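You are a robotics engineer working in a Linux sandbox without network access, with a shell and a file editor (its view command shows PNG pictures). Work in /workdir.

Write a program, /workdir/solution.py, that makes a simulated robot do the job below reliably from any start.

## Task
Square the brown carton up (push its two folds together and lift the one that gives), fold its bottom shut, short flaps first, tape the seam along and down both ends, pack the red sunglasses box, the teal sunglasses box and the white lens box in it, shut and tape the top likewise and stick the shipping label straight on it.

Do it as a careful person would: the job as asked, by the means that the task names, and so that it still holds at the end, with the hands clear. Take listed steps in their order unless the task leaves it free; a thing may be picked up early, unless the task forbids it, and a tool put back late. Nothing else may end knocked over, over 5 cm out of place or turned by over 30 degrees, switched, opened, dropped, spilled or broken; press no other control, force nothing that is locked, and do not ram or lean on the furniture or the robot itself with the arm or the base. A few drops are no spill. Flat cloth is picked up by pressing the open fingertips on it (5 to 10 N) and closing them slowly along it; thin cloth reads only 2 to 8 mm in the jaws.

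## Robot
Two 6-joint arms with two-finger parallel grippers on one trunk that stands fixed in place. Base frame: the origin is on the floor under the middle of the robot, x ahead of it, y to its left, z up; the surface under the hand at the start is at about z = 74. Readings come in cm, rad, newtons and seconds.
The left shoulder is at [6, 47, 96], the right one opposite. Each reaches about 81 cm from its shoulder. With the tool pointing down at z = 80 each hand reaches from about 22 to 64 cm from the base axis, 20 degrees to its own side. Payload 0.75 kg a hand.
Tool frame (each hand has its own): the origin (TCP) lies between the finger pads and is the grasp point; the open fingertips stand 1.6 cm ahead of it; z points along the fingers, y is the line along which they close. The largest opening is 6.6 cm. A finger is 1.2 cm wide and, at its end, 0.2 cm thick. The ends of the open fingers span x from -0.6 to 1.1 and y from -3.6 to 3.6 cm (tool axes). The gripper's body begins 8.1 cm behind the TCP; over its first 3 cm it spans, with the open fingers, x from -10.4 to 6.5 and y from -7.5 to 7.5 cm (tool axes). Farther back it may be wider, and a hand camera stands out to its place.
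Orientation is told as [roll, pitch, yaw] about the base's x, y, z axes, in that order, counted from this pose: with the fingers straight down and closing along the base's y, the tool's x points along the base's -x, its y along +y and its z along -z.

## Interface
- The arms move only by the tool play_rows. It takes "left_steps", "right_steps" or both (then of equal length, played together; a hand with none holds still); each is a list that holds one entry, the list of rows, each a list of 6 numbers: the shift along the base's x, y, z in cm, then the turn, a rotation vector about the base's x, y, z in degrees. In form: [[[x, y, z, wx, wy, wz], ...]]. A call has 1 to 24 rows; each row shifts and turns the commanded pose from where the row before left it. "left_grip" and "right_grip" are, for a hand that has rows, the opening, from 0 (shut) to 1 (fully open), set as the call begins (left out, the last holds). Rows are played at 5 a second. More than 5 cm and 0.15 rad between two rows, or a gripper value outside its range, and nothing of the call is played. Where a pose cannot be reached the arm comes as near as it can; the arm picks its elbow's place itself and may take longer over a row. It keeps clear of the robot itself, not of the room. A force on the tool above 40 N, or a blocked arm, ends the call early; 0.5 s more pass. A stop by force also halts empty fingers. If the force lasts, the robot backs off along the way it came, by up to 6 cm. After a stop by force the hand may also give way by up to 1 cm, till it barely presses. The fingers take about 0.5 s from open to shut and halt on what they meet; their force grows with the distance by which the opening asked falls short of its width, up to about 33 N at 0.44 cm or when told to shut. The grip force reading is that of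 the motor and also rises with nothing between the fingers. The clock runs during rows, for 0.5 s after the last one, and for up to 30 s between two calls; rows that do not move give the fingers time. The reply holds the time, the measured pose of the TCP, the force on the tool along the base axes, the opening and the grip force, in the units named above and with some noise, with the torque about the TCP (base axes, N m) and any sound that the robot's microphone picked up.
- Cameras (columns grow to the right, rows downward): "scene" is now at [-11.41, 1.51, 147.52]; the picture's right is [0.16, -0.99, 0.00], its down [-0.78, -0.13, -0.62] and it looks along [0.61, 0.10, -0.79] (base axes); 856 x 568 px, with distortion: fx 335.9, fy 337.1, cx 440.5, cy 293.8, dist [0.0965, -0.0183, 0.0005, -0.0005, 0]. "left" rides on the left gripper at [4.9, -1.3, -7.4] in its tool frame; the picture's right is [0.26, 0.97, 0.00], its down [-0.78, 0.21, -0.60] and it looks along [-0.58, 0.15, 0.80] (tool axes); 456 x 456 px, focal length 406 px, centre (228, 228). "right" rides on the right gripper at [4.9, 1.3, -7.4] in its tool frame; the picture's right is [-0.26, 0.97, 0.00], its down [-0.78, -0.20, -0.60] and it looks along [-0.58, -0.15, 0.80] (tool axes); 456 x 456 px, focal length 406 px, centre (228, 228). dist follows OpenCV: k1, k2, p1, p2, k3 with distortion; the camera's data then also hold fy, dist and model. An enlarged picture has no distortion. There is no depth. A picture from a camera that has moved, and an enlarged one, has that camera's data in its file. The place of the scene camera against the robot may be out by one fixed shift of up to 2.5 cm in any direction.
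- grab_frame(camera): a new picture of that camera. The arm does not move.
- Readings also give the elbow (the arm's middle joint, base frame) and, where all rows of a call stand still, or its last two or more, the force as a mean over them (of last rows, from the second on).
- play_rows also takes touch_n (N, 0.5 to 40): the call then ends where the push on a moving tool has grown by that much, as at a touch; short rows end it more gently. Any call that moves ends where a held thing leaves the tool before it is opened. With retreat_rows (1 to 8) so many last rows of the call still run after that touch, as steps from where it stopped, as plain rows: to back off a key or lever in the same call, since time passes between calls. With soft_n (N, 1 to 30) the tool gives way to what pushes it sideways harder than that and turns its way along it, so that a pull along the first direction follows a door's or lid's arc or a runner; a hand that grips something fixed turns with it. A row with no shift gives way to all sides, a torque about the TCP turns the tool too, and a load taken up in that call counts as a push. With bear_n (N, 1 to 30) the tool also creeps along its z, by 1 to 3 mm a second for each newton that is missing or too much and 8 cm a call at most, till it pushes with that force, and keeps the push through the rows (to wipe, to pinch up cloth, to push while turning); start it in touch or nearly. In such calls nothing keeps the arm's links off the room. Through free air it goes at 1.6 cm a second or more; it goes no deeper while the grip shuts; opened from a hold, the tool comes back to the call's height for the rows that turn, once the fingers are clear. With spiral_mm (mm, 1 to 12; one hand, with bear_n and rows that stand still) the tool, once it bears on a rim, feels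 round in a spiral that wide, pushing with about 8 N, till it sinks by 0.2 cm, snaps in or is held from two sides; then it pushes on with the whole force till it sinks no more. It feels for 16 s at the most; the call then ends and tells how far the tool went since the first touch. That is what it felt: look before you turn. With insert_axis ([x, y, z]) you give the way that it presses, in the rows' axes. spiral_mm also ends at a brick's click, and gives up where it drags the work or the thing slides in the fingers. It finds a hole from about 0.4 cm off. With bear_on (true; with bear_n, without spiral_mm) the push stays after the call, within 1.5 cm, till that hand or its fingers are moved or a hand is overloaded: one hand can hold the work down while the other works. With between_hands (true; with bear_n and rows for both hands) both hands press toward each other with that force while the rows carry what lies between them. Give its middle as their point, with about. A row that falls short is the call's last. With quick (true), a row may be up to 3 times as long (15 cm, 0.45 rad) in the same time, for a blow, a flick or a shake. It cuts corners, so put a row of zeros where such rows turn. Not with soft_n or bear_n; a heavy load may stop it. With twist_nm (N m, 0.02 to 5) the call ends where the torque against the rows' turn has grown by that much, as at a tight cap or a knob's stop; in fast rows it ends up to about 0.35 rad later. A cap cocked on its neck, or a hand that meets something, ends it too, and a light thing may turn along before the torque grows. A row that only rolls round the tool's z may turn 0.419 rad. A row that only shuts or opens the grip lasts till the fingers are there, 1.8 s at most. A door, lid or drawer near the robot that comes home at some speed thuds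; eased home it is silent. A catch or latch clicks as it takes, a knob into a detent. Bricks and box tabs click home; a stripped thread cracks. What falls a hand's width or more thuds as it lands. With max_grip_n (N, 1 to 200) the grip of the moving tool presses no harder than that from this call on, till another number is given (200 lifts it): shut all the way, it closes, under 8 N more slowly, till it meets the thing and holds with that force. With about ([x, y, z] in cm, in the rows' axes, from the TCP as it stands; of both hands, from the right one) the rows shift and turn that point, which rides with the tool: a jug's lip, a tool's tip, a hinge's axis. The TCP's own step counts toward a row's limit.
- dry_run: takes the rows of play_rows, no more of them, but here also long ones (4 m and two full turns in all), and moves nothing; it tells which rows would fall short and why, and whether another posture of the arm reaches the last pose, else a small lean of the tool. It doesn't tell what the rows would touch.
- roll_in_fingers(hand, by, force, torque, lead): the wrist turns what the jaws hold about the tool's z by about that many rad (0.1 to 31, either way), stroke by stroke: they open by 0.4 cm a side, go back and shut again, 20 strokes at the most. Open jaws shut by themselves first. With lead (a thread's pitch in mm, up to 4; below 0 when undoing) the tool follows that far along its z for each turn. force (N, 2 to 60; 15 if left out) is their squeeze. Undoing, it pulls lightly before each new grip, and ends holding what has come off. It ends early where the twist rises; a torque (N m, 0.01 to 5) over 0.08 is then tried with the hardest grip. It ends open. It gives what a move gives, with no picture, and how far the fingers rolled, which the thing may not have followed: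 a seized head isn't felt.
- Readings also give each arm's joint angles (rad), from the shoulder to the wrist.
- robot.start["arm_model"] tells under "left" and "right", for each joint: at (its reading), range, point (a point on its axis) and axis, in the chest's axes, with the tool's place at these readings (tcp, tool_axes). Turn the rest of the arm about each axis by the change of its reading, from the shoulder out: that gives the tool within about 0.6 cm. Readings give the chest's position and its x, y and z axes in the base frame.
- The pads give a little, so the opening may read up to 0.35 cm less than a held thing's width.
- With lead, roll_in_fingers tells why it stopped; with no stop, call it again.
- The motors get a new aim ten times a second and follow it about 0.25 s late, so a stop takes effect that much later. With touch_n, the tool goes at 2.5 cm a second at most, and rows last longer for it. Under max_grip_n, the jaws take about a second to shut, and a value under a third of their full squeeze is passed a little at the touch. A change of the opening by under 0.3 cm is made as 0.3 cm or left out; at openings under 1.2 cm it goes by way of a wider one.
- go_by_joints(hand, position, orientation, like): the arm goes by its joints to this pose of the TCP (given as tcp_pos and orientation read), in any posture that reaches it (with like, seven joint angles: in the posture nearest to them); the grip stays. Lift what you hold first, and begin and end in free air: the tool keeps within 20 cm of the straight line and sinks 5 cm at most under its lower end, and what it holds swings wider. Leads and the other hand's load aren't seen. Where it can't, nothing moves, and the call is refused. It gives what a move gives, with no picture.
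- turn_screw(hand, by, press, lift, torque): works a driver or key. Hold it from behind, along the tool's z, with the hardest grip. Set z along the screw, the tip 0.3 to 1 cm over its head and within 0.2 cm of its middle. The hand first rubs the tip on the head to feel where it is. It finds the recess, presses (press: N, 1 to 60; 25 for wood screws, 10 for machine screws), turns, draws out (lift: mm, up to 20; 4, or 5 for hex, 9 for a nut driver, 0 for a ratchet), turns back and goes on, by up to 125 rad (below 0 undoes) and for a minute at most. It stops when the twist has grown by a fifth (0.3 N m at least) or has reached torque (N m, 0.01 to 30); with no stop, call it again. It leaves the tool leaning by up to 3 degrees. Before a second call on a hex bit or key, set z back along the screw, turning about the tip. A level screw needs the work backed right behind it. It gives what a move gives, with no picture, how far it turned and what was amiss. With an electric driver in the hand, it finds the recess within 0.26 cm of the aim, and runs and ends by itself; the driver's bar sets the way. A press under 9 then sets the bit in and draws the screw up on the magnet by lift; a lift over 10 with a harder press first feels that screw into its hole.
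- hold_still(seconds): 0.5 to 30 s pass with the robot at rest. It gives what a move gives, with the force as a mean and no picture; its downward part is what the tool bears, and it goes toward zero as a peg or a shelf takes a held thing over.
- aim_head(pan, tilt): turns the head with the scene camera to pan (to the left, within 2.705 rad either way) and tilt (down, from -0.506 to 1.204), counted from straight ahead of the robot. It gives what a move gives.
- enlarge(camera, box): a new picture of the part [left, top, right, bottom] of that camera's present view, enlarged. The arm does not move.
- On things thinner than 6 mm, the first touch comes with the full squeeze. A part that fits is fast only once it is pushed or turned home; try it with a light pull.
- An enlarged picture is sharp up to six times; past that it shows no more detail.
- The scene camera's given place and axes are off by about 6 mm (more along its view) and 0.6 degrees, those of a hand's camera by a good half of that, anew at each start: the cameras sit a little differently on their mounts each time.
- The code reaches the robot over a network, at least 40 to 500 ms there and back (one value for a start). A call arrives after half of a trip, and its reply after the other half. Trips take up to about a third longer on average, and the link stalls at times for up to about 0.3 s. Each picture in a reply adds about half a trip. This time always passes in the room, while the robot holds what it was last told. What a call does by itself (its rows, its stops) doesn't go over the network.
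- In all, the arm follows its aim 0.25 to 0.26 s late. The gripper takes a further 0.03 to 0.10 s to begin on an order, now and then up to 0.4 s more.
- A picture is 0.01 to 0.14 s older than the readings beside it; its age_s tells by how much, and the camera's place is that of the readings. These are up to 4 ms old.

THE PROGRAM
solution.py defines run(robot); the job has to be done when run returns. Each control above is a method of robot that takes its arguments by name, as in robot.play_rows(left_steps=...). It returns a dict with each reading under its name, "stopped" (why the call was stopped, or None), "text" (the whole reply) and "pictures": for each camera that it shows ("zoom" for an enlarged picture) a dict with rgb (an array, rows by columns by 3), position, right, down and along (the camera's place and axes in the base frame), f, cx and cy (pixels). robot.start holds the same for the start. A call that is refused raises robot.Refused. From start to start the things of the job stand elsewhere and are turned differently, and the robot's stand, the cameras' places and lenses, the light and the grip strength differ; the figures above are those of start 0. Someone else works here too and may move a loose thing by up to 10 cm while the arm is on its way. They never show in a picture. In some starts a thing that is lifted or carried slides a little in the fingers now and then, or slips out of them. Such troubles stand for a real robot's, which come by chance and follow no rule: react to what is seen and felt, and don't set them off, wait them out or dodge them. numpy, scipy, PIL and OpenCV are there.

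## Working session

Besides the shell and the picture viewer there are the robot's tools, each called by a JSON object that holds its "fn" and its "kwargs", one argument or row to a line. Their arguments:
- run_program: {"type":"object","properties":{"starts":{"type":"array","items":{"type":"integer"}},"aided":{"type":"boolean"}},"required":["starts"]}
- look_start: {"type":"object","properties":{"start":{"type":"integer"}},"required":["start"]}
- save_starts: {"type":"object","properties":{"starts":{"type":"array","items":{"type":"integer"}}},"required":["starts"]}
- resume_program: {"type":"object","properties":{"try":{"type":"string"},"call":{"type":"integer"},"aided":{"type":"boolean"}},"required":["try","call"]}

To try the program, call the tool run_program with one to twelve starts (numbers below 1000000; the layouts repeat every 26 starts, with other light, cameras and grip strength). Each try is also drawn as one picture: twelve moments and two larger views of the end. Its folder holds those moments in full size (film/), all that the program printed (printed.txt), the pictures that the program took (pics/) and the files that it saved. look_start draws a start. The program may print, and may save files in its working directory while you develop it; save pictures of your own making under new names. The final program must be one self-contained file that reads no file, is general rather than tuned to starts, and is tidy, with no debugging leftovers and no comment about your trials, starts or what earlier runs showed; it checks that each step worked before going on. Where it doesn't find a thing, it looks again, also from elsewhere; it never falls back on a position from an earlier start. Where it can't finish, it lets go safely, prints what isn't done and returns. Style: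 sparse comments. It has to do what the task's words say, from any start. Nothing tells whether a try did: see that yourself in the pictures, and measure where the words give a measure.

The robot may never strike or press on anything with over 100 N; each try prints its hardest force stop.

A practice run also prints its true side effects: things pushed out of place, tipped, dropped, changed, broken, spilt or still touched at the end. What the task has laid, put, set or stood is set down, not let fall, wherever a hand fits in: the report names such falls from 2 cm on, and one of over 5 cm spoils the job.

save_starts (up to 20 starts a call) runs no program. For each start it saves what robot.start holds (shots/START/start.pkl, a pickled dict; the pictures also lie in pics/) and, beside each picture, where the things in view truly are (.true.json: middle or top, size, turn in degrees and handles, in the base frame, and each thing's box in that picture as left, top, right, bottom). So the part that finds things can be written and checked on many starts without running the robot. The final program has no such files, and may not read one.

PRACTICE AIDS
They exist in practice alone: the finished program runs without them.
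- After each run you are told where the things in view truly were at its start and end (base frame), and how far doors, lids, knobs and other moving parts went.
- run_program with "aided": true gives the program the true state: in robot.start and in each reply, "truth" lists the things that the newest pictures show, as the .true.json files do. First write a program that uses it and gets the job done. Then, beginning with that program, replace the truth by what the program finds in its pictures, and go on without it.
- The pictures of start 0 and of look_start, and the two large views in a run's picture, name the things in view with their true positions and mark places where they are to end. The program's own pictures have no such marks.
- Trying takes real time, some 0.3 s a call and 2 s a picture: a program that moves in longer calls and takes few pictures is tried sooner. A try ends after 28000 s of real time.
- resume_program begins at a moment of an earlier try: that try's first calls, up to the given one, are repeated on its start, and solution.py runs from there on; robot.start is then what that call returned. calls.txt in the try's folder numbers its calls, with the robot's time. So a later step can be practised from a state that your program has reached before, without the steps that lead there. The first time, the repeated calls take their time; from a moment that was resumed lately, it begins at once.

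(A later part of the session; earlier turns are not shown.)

```bash
cd /workdir && wc -l src/* && cat src/70_label.py
```

```text
   485 src/10_core.py
   280 src/20_things.py
   273 src/30_sight.py
   366 src/40_eye.py
   733 src/50_job.py
   298 src/60_tape.py
    99 src/70_label.py
   302 src/80_run.py
   139 src/base.py
  2975 total

    # ------------------------------------------------------------ the label

    def label_place(self):
        """On one of the long top flaps, along the seam."""
        K = self.carton
        goal = Item(K.top, K.yaw + 180 * (cos(K.yaw - SEAM) > 0), LABEL)
        goal.centre = K.top - 3.8 * goal.axes[:, 1]
        return goal

    def pressing(self, goal, others=None):
        options = []
        for lean, aside, q in product((10, 20, 30, 40), range(-30, 31, 15), (1, -1)):
            R = tool(-cos(lean) * EZ - sin(lean) * goal.axes[:, 0] + sin(aside) * goal.axes[:, 1], q * goal.axes[:, 1])
            options.append((abs(lean - 20) / 60 + abs(aside) / 20, [tip(goal.at(x, 0, z), R) for x, z in ((4, 7), (2.5, 0), (-4.5, 0))]))
        return self.plan("right", options, self.around("carton"), 4.0, others)

    def take_label(self):
        """Pinches the label's free end and draws it off the feeder. A hand's camera tells its distance best, the scene camera its turn."""
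        rig, goal = self.rig, self.label_place()
        near = self.eye.sheet(self.peek("left", self.label.centre, far=26), self.label.centre, self.label.yaw) or self.label
        label = Item(near.centre, self.label.yaw, LABEL)
        grip, way = level(label.at(LABEL_BITE - LABEL[0] / 2, 0, 0), LABEL_HEIGHT), label.axes[:, 0]
        options = []
        for aside, q, dip in product(range(-45, 46, 15), (1, -1), (18, 25)):
            hold = tool(heading(aside), q * EZ)
            path = [tip(grip - back * way + up * EZ, label.axes @ turn(EY, dip) @ hold) for back, up in ((5, 8), (4, 0), (0, 0), (4, 3), (8, 10))]
            laying = merit("left", [tip(goal.at(-4.4, 0, z), goal.axes @ turn(EY, 30) @ hold) for z in (14, 0)], self.around("carton"), 3.0)
            options += [(abs(aside) / 30 + dip / 50 - min(laying, 1), path, hold)] * int(laying > 0)
        path, self.label_hold = self.plan("left", options, self.around(), 3.0)
        self.enter("left", path, 3.5)
        rig.move({"left": path[1]}, speed=6)
        rig.settle("left", path[1][0])
        rig.nudge("left", 4 * way, speed=4)
        rig.settle("left", path[2][0])
        rig.grip("left", 0, max_grip_n=200)
        self.eye.show("pinched", grip, 9)
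        with suppress(Slipped):
            rig.move({"left": path[3]}, speed=3)
        rig.move({"left": path[4]}, speed=3)

    def label_in_hand(self):
        """Shows the label to the scene camera; one that has slipped still hangs on a finger by its glue.
        Gives the hand's turn and the fingertips' place on it."""
        rig, view, options = self.rig, self.eye.scene(), []
        rig.grip("left", 0, max_grip_n=200)
        rig.load["left"] = LABEL_BALLS
        for x, y, yaw in product((38, 43), (8, 15, 22), range(-95, 0, 15)):
            pose = tip(vec(x, y, 93), turn(EZ, yaw) @ turn(EY, -8) @ self.label_hold)
            turning = min(np.abs(q - rig.joints("left")).max() for q in postures("left", *pose)[0])
            behind = view.on_plane(view.project(vec(x, y, 93) + 4 * heading(yaw)), LABEL_HEIGHT)
            crowding = max(0, 2 - clearance(rig.balls("left", pose), self.around())) + max(0, 13 - norm(behind - self.label.centre)) / 4
            options.append((turning / 60 + crowding, [pose], yaw))
        path, yaw = self.plan("left", options, self.around())
        self.enter("left", path, 0)
        rig.wait(1)
        yaw = azimuth(rig.pose("left")[1] @ self.label_hold[0])
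        seen = self.eye.label_held(yaw)
        if seen is None:
            rig.load["left"] = NO_LOAD
            return None
        along, across, twist = seen * (np.abs(seen) > (0.7, 0.7, 1.5))
        return turn(EZ, -twist) @ self.label_hold, vec(LABEL_BITE - along, -across, 0)

    def lay_label(self, hold, bite):
        """Lets the label's far end down first, and holds that while the finger comes off the glue."""
        self.keep_track()
        rig, goal, free = self.rig, self.label_place(), LABEL[0] - bite[0]
        way = goal.axes[:, 0]

        def held(droop):
            return tip(goal.at(5.6 - free * cos(droop), bite[1], free * sin(droop)), goal.axes @ turn(EY, 30) @ hold)

        press = self.pressing(goal, [arm_balls("left", *held(8), 3.0)] * 2 + [arm_balls("left", *REST["left"])])
        self.approach({"left": [shifted(held(45), 6 * EZ), held(5)]}, None)
        rig.move({"left": shifted(held(45), 2.5 * EZ)}, speed=4)
        rig.settle("left", held(45)[0] + 2.5 * EZ)
        lag = level(rig.aim["left"][0] - held(45)[0], 0)
        rig.move({"left": [shifted(held(t), lag) for t in (45, 32, 20, 10)]}, speed=2.5)
        self.enter("right", press, 4.0)
        rig.move({"right": shifted(press[1], 2 * EZ)}, speed=5)
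        rig.touch("right", -4 * EZ)
        rig.nudge("right", -1.6 * EZ, speed=3)
        self.eye.show("pressed", goal.centre, 10)
        rig.grip("left", 1.5)
        rig.load["left"] = NO_LOAD
        rig.nudge("left", -4.5 * way, speed=2)
        self.eye.show("left", goal.centre, 10)
        rig.nudge("left", -3 * way + 6 * EZ, speed=6)
        rig.nudge("right", 7 * EZ, speed=6)

    def rub_label(self, label):
        rig, press = self.rig, self.pressing(label)
        self.approach({"right": press}, 4.0)
        rig.move({"right": tip(label.at(4.5, 0, 2), press[1][1])}, speed=6)
        rig.touch("right", -4 * EZ)
        depth = rig.tip("right")[2] - label.centre[2] - 1.5
        rig.move({"right": [tip(label.at(x, 0, depth + z), press[1][1]) for x in np.linspace(4.5, -4.5, 5) for z in (3.5, 0, 0, 3.5)]}, speed=4)
        rig.nudge("right", 5 * EZ)
```

```bash
cd /workdir && cat src/60_tape.py && cat tmp/t27.py && grep -n "def tape_on_wall" -A45 src/*.py
```

```text
    # ------------------------------------------------------------ the tape

    def take_gun(self):
        rig = self.rig
        gun, options = self.items["gun"], []
        for twist in range(-12, 13, 4) if gun.roll == 0 else ():
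            at = gun.at(*GUN_GRIP), turn(EZ, twist) @ gun.axes @ GUN_TAKEN
            options.append((abs(twist) / 25, [shifted(at, z * EZ) for z in (15, 9, 0)]))
        path = self.plan("right", options, self.around("gun"), 4.6)
        self.enter("right", path[1:], 4.6)
        if self.reach_down("right", path[2], 7) and norm(self.eye.hub_error(self.eye.zoom(gun.centre, 20), gun)) < 1.2:
            rig.settle("right", path[2][0])
            rig.grip("right", 0, max_grip_n=200)
            note("gap gun", rig.gap("right"))
        if abs(rig.gap("right") - GUN_HANDLE[1]) > 0.7:
            rig.grip("right", 4.6)
            rig.nudge("right", 9 * EZ, speed=4)
            raise Trouble("the tape gun isn't where it was")
        self.gun_place = self.gun_place or (gun, rig.aim["right"])
        del self.items["gun"]
        self.source["right"] = None
        rig.nudge("right", 15 * EZ, speed=4)
        middle, axes = gun_in_hand(GUN_HOLD)
        rig.load["right"] = np.c_[middle + GUN_BALLS[:, :3] @ axes.T, GUN_BALLS[:, 3]]

    def return_gun(self):
        rig, (gun, at) = self.rig, self.gun_place
        self.enter("right", [shifted(at, 15 * EZ), at])
        rig.move({"right": shifted(at, 6 * EZ)}, speed=4)
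        rig.move({"right": at}, speed=2)
        self.eye.show("gun down", gun.centre, 16)
        rig.grip("right", 4.6)
        rig.load["right"], self.items["gun"] = NO_LOAD, gun
        rig.nudge("right", 10 * EZ, speed=4)

    def gun_astray(self):
        self.find_gun()
        gun, home = self.items["gun"], self.gun_place[0] if self.gun_place else self.items["gun"]
        return gun.roll != 0 or norm(gun.centre - home.centre) > 4.5 or abs(wrap(gun.yaw - home.yaw)) > 24

    def fetch_gun(self):
        """Draws a fallen gun toward its place by the handle, and rolls it toward the side that it has to lie on."""
        gun, blocks, grasps, options = self.items["gun"], self.around("gun"), [], []
        home, roll, rise = self.gun_place[0] if self.gun_place else gun, gun.roll - 45 * np.sign(gun.roll) * bool(gun.rise), max(gun.rise, 0)
        if gun.roll == 180:
            with suppress(NoPlan):
                return self.flip_gun(home)
        for x, lean, q, aside in product((-5.5, -9), range(-45, 38, 15), (1, -1), (0, -18, 18, -34, 34, -48, 48)):
            R = tool(sin(lean + gun.rise) * heading(gun.yaw) - cos(lean + gun.rise) * EZ, q * heading(gun.yaw + 90))
            grasp, skew = ((vec(x, -1.7, 0), gun.axes.T @ turn(gun.axes[:, 0], t) @ R) for t in (0, aside))
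            if clearance(arm_balls("right", *gun.held(skew), OPEN), gun.blocks()[1:]) > 0:
                grasps.append((abs(lean - 10) / 60 - x / 8 + abs(aside) / 12 + 1.5 * self.done.count((x, lean, q)), grasp, skew, (x, lean, q)))
        for share, yaw in product((1, 0.7, 0.4), range(-180, 181, 30)):
            turning = wrap(home.yaw - gun.yaw) + yaw
            way = [resting_gun(gun.centre + t * share * (home.centre - gun.centre), gun.yaw + s * turning, gun.roll, gun.rise + t * (rise - gun.rise))
                   for t, s in ((0, 0), (0.35, 0.1), (0.7, 0.4), (0.9, 0.7), (1, 1))]
            rolled = [resting_gun(way[-1].centre, way[-1].yaw, r, rise) for r in np.linspace(gun.roll, roll, 3)[1:]]
            room = min(distance(g.centre + GUN_BALLS[:, :3] @ g.axes.T, b).min() for g in way[2:] + rolled for b in blocks) - 3
            for cost, grasp, skew, name in grasps if abs(turning) < 200 else ():
                path = [gun.held(skew, z) for z in (9, 0, 0, 2.5)] + [g.held(grasp, 2.5) for g in way[1:]] + [g.held(grasp, 1) for g in rolled]
                cost += 3 * (1 - share) + abs(yaw) / (150 if gun.roll else 40) + max(0, 2 - room)
                options.append((cost, path + [backed(path[-1], 8)], name))
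        try:
            path, name = self.plan("right", options, blocks, 5.0)
        except NoPlan:
            return self.rake_gun()
        if not self.lead_gun(path):
            self.done.append(name)

    def rake_gun(self):
        """Hooks the fingertips behind the roll of a gun whose handle can't be had, and draws it toward the open table."""
        gun, blocks, options = self.items["gun"], self.around("gun"), []
        roll, body = gun.at(*GUN_PARTS[1][0]), gun.centre + GUN_BALLS[:, :3] @ gun.axes.T
        wanted = level(vec(self.near + 24, self.edge - 92, 0) - gun.centre, 0)
        for yaw, far in product(range(0, 360, 20), (10, 6)):
            way = heading(yaw)
            room = min(distance(body + t * far * way, b).min() for t in (0.5, 1) for b in blocks) - 3
            behind = (level(roll, roll[2] + 2.5 if gun.rise else TABLE + 1.8) - d * way for d in np.arange(4, 14))
            start = next((p for p in behind if min(distance(p, b) for b in gun.blocks()) > 1.8), None)
            if start is None or room < -2:
                continue
            for lean, about in product((0, 15, 30, 45), range(0, 360, 90)):
                R = leaning(azimuth(start - SHOULDER["right"]), lean, about)
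                path = [tip(p, R) for p in (start + 12 * EZ, start, start + (far + 2) * way, start + far * way + 12 * EZ)]
                if min(clearance(arm_balls("right", *pose, 2.5, True), gun.blocks()) for pose in between(path[:2])) > 0:
                    options.append((norm(wanted - far * way) / 3 - norm(wanted) / 3 + max(0, 1 - room) + lean / 80, path))
        path = self.plan("right", options, blocks, 2.5)
        self.enter("right", path, 2.5)
        self.rig.move({"right": shifted(path[1], 7 * EZ)}, speed=8)
        self.rig.touch("right", -6.5 * EZ)
        self.rig.move({"right": [shifted(self.rig.aim["right"], q[0] - path[1][0]) for q in path[2:]]}, speed=4)

    def flip_gun(self, home):
        """Raises the handle of a gun that lies on its hub, and rolls it on its head past the edge, so that it sinks onto the other side.

        The handle then lies on the hand, which has to back out beyond its end."""
        gun, blocks, options = self.items["gun"], self.around("gun"), []
        for share, yaw, k, roll, rise in product((0, 0.7), range(-90, 91, 30), (1, -1), (25, 38, 50), (-12, -22, -32)):
            way = [resting_gun(gun.centre + s * share * (home.centre - gun.centre), gun.yaw + s * yaw, k * (180 + t * (roll - 180)), t * rise)
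                   for s, t in ((0, 0), (0.5, 0.25), (0.9, 0.5), (1, 0.75), (1, 1))]
            room = min(distance(g.centre + GUN_BALLS[:, :3] @ g.axes.T, b).min() for g in way[2:] for b in blocks) - 3
            for q in (1, -1) if room > 0 else ():
                taken, held = ((GUN_GRIP * (1, 1, -1), gun.axes.T @ tool(sin(lean) * gun.axes[:, 0] - cos(lean) * EZ, q * gun.axes[:, 1])) for lean in (37, 47))
                path = [shifted(gun.held(taken, z), -3.2 * gun.axes[:, 0]) for z in (9, 0)] + [gun.held(taken)]
                path += [g.held(held, z) for g, z in zip(way, (4, 4, 2.5, 1, 0.5))]
                cost = 1 - share + abs(yaw) / 150 + 6 * (1 - way[-1].axes[2, 2]) + max(0, 3 - room) / 2
                options.append((cost, path + [shifted(path[-1], -16 * unit(level(path[-1][1][:, 2], 0)))]))
        self.lead_gun(self.plan("right", options, blocks, 5.0))

    def lead_gun(self, path):
        """Comes down beside the handle, goes on along it to the third pose, grips there and leads the gun through the rest."""
        rig, held = self.rig, False
        self.enter("right", path, OPEN)
        if self.reach_down("right", path[1], 6):
            del self.items["gun"]
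            rig.nudge("right", path[2][0] - path[1][0], speed=3)
            rig.grip("right", 0, max_grip_n=200)
            note("gap gun", rig.gap("right"))
            held = 1 < rig.gap("right") < 4.2
            if held:
                rig.move({"right": path[3:-1]}, speed=6, turning=20)
                self.eye.show("led", path[-2][0], 24)
            rig.grip("right", OPEN)
        rig.nudge("right", path[-1][0] - path[-2][0] if held else -8 * rig.aim["right"][1][:, 2], speed=5)
        return held

    def hold_seam(self, stroke):
        """Presses both long flaps shut with the left fingers, near the end that is taped last."""
        rig, (way, across, _) = self.rig, stroke.axes.T
        gun = np.vstack([rig.balls("right", stroke.pose(x, 0, 1, stroke.TOP), 2.2) for x in (-13, -7, -2)])
        options = []
        for lean, q, x in product((20, 30, 40, 50), (1, -1), (7, 8.5, 10)):
            R = tool(-cos(lean) * EZ - sin(lean) * way, q * across)
            options.append((lean / 60 + (x - 7) / 6, [tip(stroke.place(x, 0, z), R) for z in (9, 3, 0)]))
        hold = self.plan("left", options, self.around("carton"), OPEN, [gun])
        self.enter("left", hold, OPEN)
        rig.move({"left": hold[1]}, speed=5)
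        rig.move({"left": shifted(hold[2], 0.5 * EZ)}, speed=3, gaps={"left": 4.0})
        rig.move({"left": shifted(hold[2], -2.2 * EZ)}, speed=3, gaps={"left": 3.0})
        if rig.tip("left")[2] > stroke.origin[2] + 1.5:
            raise Trouble("the long flaps don't go down")

    def keep_track(self):
        """Follows the carton, whose flaps are shut now, if it has given way to a hand."""
        K = self.carton
        K.flaps = dict.fromkeys(FLAPS, 90.0)
        q = self.eye.carton_moved(K, 0.7)
        if q:
            self.carton = Carton(level(q, K.middle[2]), heading(q[2]), EZ, K.corner, K.flaps)
        return self.carton

    def beside(self, stroke):
        """The left hand's way to hold the carton down beside the seam."""
        rig, (way, across, _) = self.rig, stroke.axes.T
        gun = np.vstack([rig.balls("right", pose) for pose in stroke.path()[3:]])
        options = []
        for lean, aside, q, x in product((20, 30, 40, 50), range(-30, 31, 15), (1, -1), (-3, 0, 3, 6)):
            R = tool(-cos(lean) * EZ + sin(lean) * across + sin(aside) * way, q * way)
            options.append((lean / 80 + abs(aside) / 60, [tip(stroke.place(x, -6.3, z), R) for z in (6.5, 0)]))
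        return self.plan("left", options, self.around("carton"), 4.0, [gun])

    def lay_tape(self, stroke):
        """Rolls up one end, along the seam and down the other end. Where tape hasn't stuck before, it leans harder or begins farther out."""
        rig, end = self.rig, stroke.END
        slant, more, outward = np.minimum(vec(0.25, 0.2, 0) + vec(0.07, 0.6, 0.6) * self.bare, (0.4, 1.4, 1.3))
        self.hold_seam(stroke)
        stroke.lay_on(self.keep_track())
        beside = self.beside(stroke)
        path = stroke.path()
        self.enter("right", [shifted(path[0], vec(-10, -14, 0))] + path)
        rig.move({"right": path[0]}, speed=10)
        stroke.look()
        stroke.step(0, -6)
        stroke.go(-end - 2, stroke.DOWN, stroke.steepest())
        stroke.climb(slant)
        stroke.follow(self.keep_track())
        stroke.land(-10.7 - outward)
        for x in (-10.8 - outward, -11.4 - outward, -8, -5.5, -3):
            stroke.along(x)
        rig.move({"left": [shifted(rig.aim["left"], 4 * EZ), shifted(rig.aim["left"], 8 * EZ + 2 * stroke.axes[:, 0])]}, speed=6)
        self.enter("left", beside, 4.0)
        rig.move({"left": shifted(beside[1], -1.4 * EZ)}, speed=4)
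        stroke.follow(self.keep_track())
        for x in (-3, 0, 3, 6, 9, 11, 11.5):
            stroke.along(x)
        stroke.step(0, 4.5)
        stroke.go(end + 1.8, 2, stroke.NEAR)
        stroke.go(end + 1.5, -2, stroke.NEAR)
        stroke.wall(more, -1, -4)
        stroke.wall(0.4, stroke.DOWN - 1)
        stroke.step(2.5, 0)
        stroke.step(0, 4)
        stroke.step(0, 10.5, 46)
        self.eye.show("taped", stroke.origin, 20)
        rig.nudge("left", 6 * EZ, speed=6)
        self.rest("left")
        away = [shifted(stroke.pose(x, 0, 9, rise), -aside * EY) for x, rise, aside in ((8, 52, 0), (0, 70, 0), (-7, 90, 14))]
        rig.move({"right": away}, speed=10, turning=20)

    def tape_seen(self, stroke):
        """Where there is tape: along the seam, down the far end and down the near end."""
        way, across, _ = stroke.axes.T
        view, end = self.eye.zoom(stroke.origin, 20), Carton.LONG + Carton.BOARD
        top = self.eye.tape_on_top(view, [stroke.place(x, 0, 0) for x in range(-11, 12, 2)], across)
        ends = np.zeros((2, 3), bool)
        if top.sum() > 6:
            ends[1] = self.eye.tape_on_wall(view, stroke.place(end, 0, 0), across)
            view = self.peek("right", stroke.place(-end, 0, -2), unit(EZ - way), 24)
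            ends[0] = self.eye.tape_on_wall(view, stroke.place(-end, 0, 0), across)
        note("tape", top.astype(int), *ends.astype(int))
        return top, ends

    # ------------------------------------------------------------ moving the shut carton

    def clasp(self, steps, swings=(0,), lifting=True):
        """Takes the carton by its ends, between two finger pads to lift it or four fingertips to slide it, and leads it through the steps.

        Each gives the point between the hands, the carton's turn about the upright and the part of the hands' roll."""
        K, rig, ends = self.carton, self.rig, self.ends("short")
        axis = np.cross(EZ, K.b * np.sign(K.b[0]))

        def options(side):
            _, u, _ = K.hinge(*ends[side])
            for first, swing, lean, q in product(range(-90 if swings[0] else -60, 16, 15), swings, (50,) if lifting else (35, 28, 22), (1, -1)):
                R = tool(sin(lean) * u - cos(lean) * EZ, q * (cos(lean) * u + sin(lean) * EZ if lifting else np.cross(EZ, u)))
                path = []
                for p, yaw, part in steps:
                    S = turn(EZ, yaw) @ turn(axis, first + part * swing) @ R
                    path.append(tip(p - 12.36 * turn(EZ, yaw) @ u + lifting * OPEN / 2 * q * S[:, 1], S))
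                cost = (swings[0] - swing) / 50 + abs(first + 0.4 * swings[0]) / 100 + (50 - lean) / 50
                ready = [shifted(path[0], 4 * EZ - 5.5 * u), shifted(path[0], -2.5 * u)]
                yield cost, ready + path + [shifted(path[-1], -4.5 * turn(EZ, yaw) @ u)], u

        plan = self.pair(options, self.around("carton"), OPEN)
        paths, inward = ({s: plan[s][i] for s in SIDES} for i in (0, 1))
        self.approach(paths, OPEN)
        rig.move({s: paths[s][1] for s in SIDES}, speed=6)
        for s in SIDES:
            rig.settle(s, paths[s][1][0])
        spans = []
        while len(spans) < 3 or spans[-3] - spans[-1] > 0.5 or spans[-1] > 2.5:
            if spans and spans[-1] < 5 and min(-rig.force(s) @ inward[s] for s in SIDES) > 19:
                break
            if len(spans) > 10:
                raise Trouble("the carton isn't between the hands")
            rig.move({s: shifted(rig.aim[s], (0.5 if spans else 1.5) * inward[s]) for s in SIDES}, speed=3)
            spans.append(sum((paths[s][2][0] - rig.pose(s)[0]) @ inward[s] for s in SIDES))
        lag = {s: rig.aim[s][0] - paths[s][2][0] for s in SIDES}
        for i, (_, yaw, _) in enumerate(steps[1:] + steps[-1:]):
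            rig.move({s: shifted(paths[s][3 + i], turn(EZ, yaw) @ lag[s]) for s in SIDES}, speed=4, turning=15)
            self.eye.show("clasp %d" % i, K.middle, 24)
        rig.move({s: [shifted(rig.aim[s], z * EZ - 3 * turn(EZ, steps[-1][1]) @ inward[s]) for z in (3, 7)] for s in SIDES})

    def push(self, d):
        """Moves the carton sideways with two fingertips against a long wall."""
        K, way, plans = self.carton, unit(d), []
        wall = K.top - 3 * EZ - (K.WIDE + K.BOARD) * way
        for side in SIDES:
            options = []
            for lean, q in product(range(-40, 31, 10), (1, -1)):
                poses = (tip(wall - s * way, tool(sin(lean) * way - cos(lean) * EZ, q * K.a)) for s in np.arange(0.4, 7, 0.4))
                for at in islice((pose for pose in poses if clearance(arm_balls(side, *pose, OPEN, True), K.blocks()) > -0.2), 1):
                    options.append((abs(lean - 20) / 40, [shifted(at, s) for s in (8 * EZ - 2 * way, -2 * way, d, d - 2 * way, d + 8 * EZ - 2 * way)]))
            plans.append((*choose(side, options, self.around("carton"), OPEN), side))
        suits, path, side = max(plans, key=lambda p: p[0])
        note("shove", side, suits, d, path[1][1][:, 2])
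        if suits < 0:
            raise NoPlan("no hand gets behind the carton")
        self.approach({side: path}, OPEN)
        self.rig.move({side: path[1:3]}, speed=4)
        self.rig.move({side: path[3:]}, speed=8)
        self.carton = Carton(K.middle + d, K.a, EZ, K.corner, K.flaps)

    def shift(self, goal):
        """Slides the carton along on its bottom, or carries it while it stands on its flaps."""
        K = self.carton
        start, end, yaw = K.top - 3 * EZ, goal.top - 3 * EZ, wrap(goal.yaw - K.yaw, 180)
        if K.based and abs((end - start) @ K.b) > 1.5:
            with suppress(NoPlan):
                return self.push((end - start) @ K.b * K.b)
        if K.based:
            self.clasp([(start, 0, 0), (end, yaw, 0)], lifting=False)
        else:
            self.clasp([(start, 0, 0), (start + 2.5 * EZ, 0, 0), (end + 2.5 * EZ, yaw, 0), (end, yaw, 0)])
        self.carton = Carton(goal.middle, heading(K.yaw + yaw), EZ, K.corner, K.flaps)

    def tip_over(self, place, yaw):
        """Lifts the carton by a top corner of each end and rolls it onto its side, where it then lies at about this place and turn."""
        K = self.carton
        twist, back = wrap(yaw - K.yaw, 180), K.b * np.sign(K.b[0])
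        away = turn(EZ, twist) @ back
        axis, edge = np.cross(EZ, away), level(place, TABLE) - 9.6 * away
        start = K.top - 6.3 * back - 2.3 * EZ
        over = [edge + turn(axis, t - 90) @ (16.8 * away + 15.2 * EZ) for t in (32, 45, 60, 76, 90)]
        steps = [(start, 0, 0), (start + 4 * EZ, 0, 0.25), (level((start + over[0]) / 2, over[0][2] + 1.5), twist / 2, 0.6), (over[0] + 1.5 * EZ, twist, 1)]
        self.clasp(steps + [(p, twist, 1) for p in over[1:]], (75, 60, 45, 30))
        self.carton = Carton.lying(edge + 13.6 * away, azimuth(away) - 90, 90, True)
exec(open('/workdir/tmp/t20.py').read())
np.set_printoptions(precision=2)
ims=[];cnt=0;tops=[]
for run in sorted(os.path.basename(d) for d in glob.glob('/workdir/runs/11[34]_*')):
    L=[l for l in open('runs/'+run+'/notes.txt') if l.split()[0] in('MARK','tape')]
    for a,b,c in zip(L,L[1:],L[2:]):
        if b.split()[0]!='tape' or b.split(']')[0].count('1')<=6: continue
        n,n2=int(a.split()[2]),int(c.split()[2]); j=from_mark(run,n2); K=j.seen[0]; s=Stroke(j.eye,K)
        j.rig.offsets=pickle.load(open('runs/%s/mark_%d.pkl'%(run,n2),'rb'))['offsets']
        old=[[int(x) for x in re.findall(r'\d',t)] for t in b.split(']')[1:3]]
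        z=zooms(run); cs=[k for k in z if k>n]; v=View(load(z[cs[1]]),j.eye.correction,0.5)
        h=View(handshot(run,n,j,'right'),scale=0.7)
        for view,e,o in ((h,-12.36,old[0]),(v,12.36,old[1])):
            new=j.eye.tape_on_wall(view,s.place(e,0,0),s.axes[:,1]).astype(int).tolist(); cnt+=1; tops.append(N[-1][1])
            if new!=o:
                print(run,n,e,o,new,N[-1])
                wall=s.place(e,0,0)+np.arange(-7.5,7.6,0.08)[:,None]*s.axes[:,1]+np.arange(3,-9,-0.08)[:,None,None]*EZ; r,cc,_=view.index(wall); im=view.rgb[r,cc].astype(np.uint8)[:,:,::-1].copy()
                for d in (0,6,12,19): cv2.line(im,(0,int((N[-1][1]+d)*3.125)),(14,int((N[-1][1]+d)*3.125)),(0,255,0))
                ims.append(im)
print(cnt,tops[::2],tops[1::2])
if ims: ims+=[0*ims[0]]*(-len(ims)%7); cv2.imwrite('tmp/m.png',np.vstack([np.hstack(ims[i:i+7]) for i in range(0,len(ims),7)]))
src/40_eye.py:357:    def tape_on_wall(view, rim, across):
src/40_eye.py-358-        """Whether the wall is yellower under this point of its rim than beside it, at three depths. The rim's shade tells where it truly is."""
src/40_eye.py-359-        log = np.log(blur(view.rgb, 0.7) + 4)
src/40_eye.py-360-        wall = rim + np.arange(-7.5, 7.6, 0.5)[:, None] * across + np.arange(3, -9, -0.25)[:, None, None] * EZ
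src/40_eye.py-361-        light, yellow = view.at(log[..., 1], wall), view.at(log[..., 1] - log[..., 2], wall)
src/40_eye.py-362-        top = 1 + int(np.argmax((light[:22] - light[2:24])[:, 5:-5].mean(1)))
src/40_eye.py-363-        rows = yellow[top + np.array([6, 12, 19])]
src/40_eye.py-364-        stripes = [rows[:, i - 2:i + 3].mean(1) - rows[:, i + np.array([-11, -9, 9, 11])].mean(1) for i in range(11, 20)]
src/40_eye.py-365-        note("wall", top, max(stripes, key=sum))
src/40_eye.py-366-        return max(stripes, key=sum) > 0.15
```

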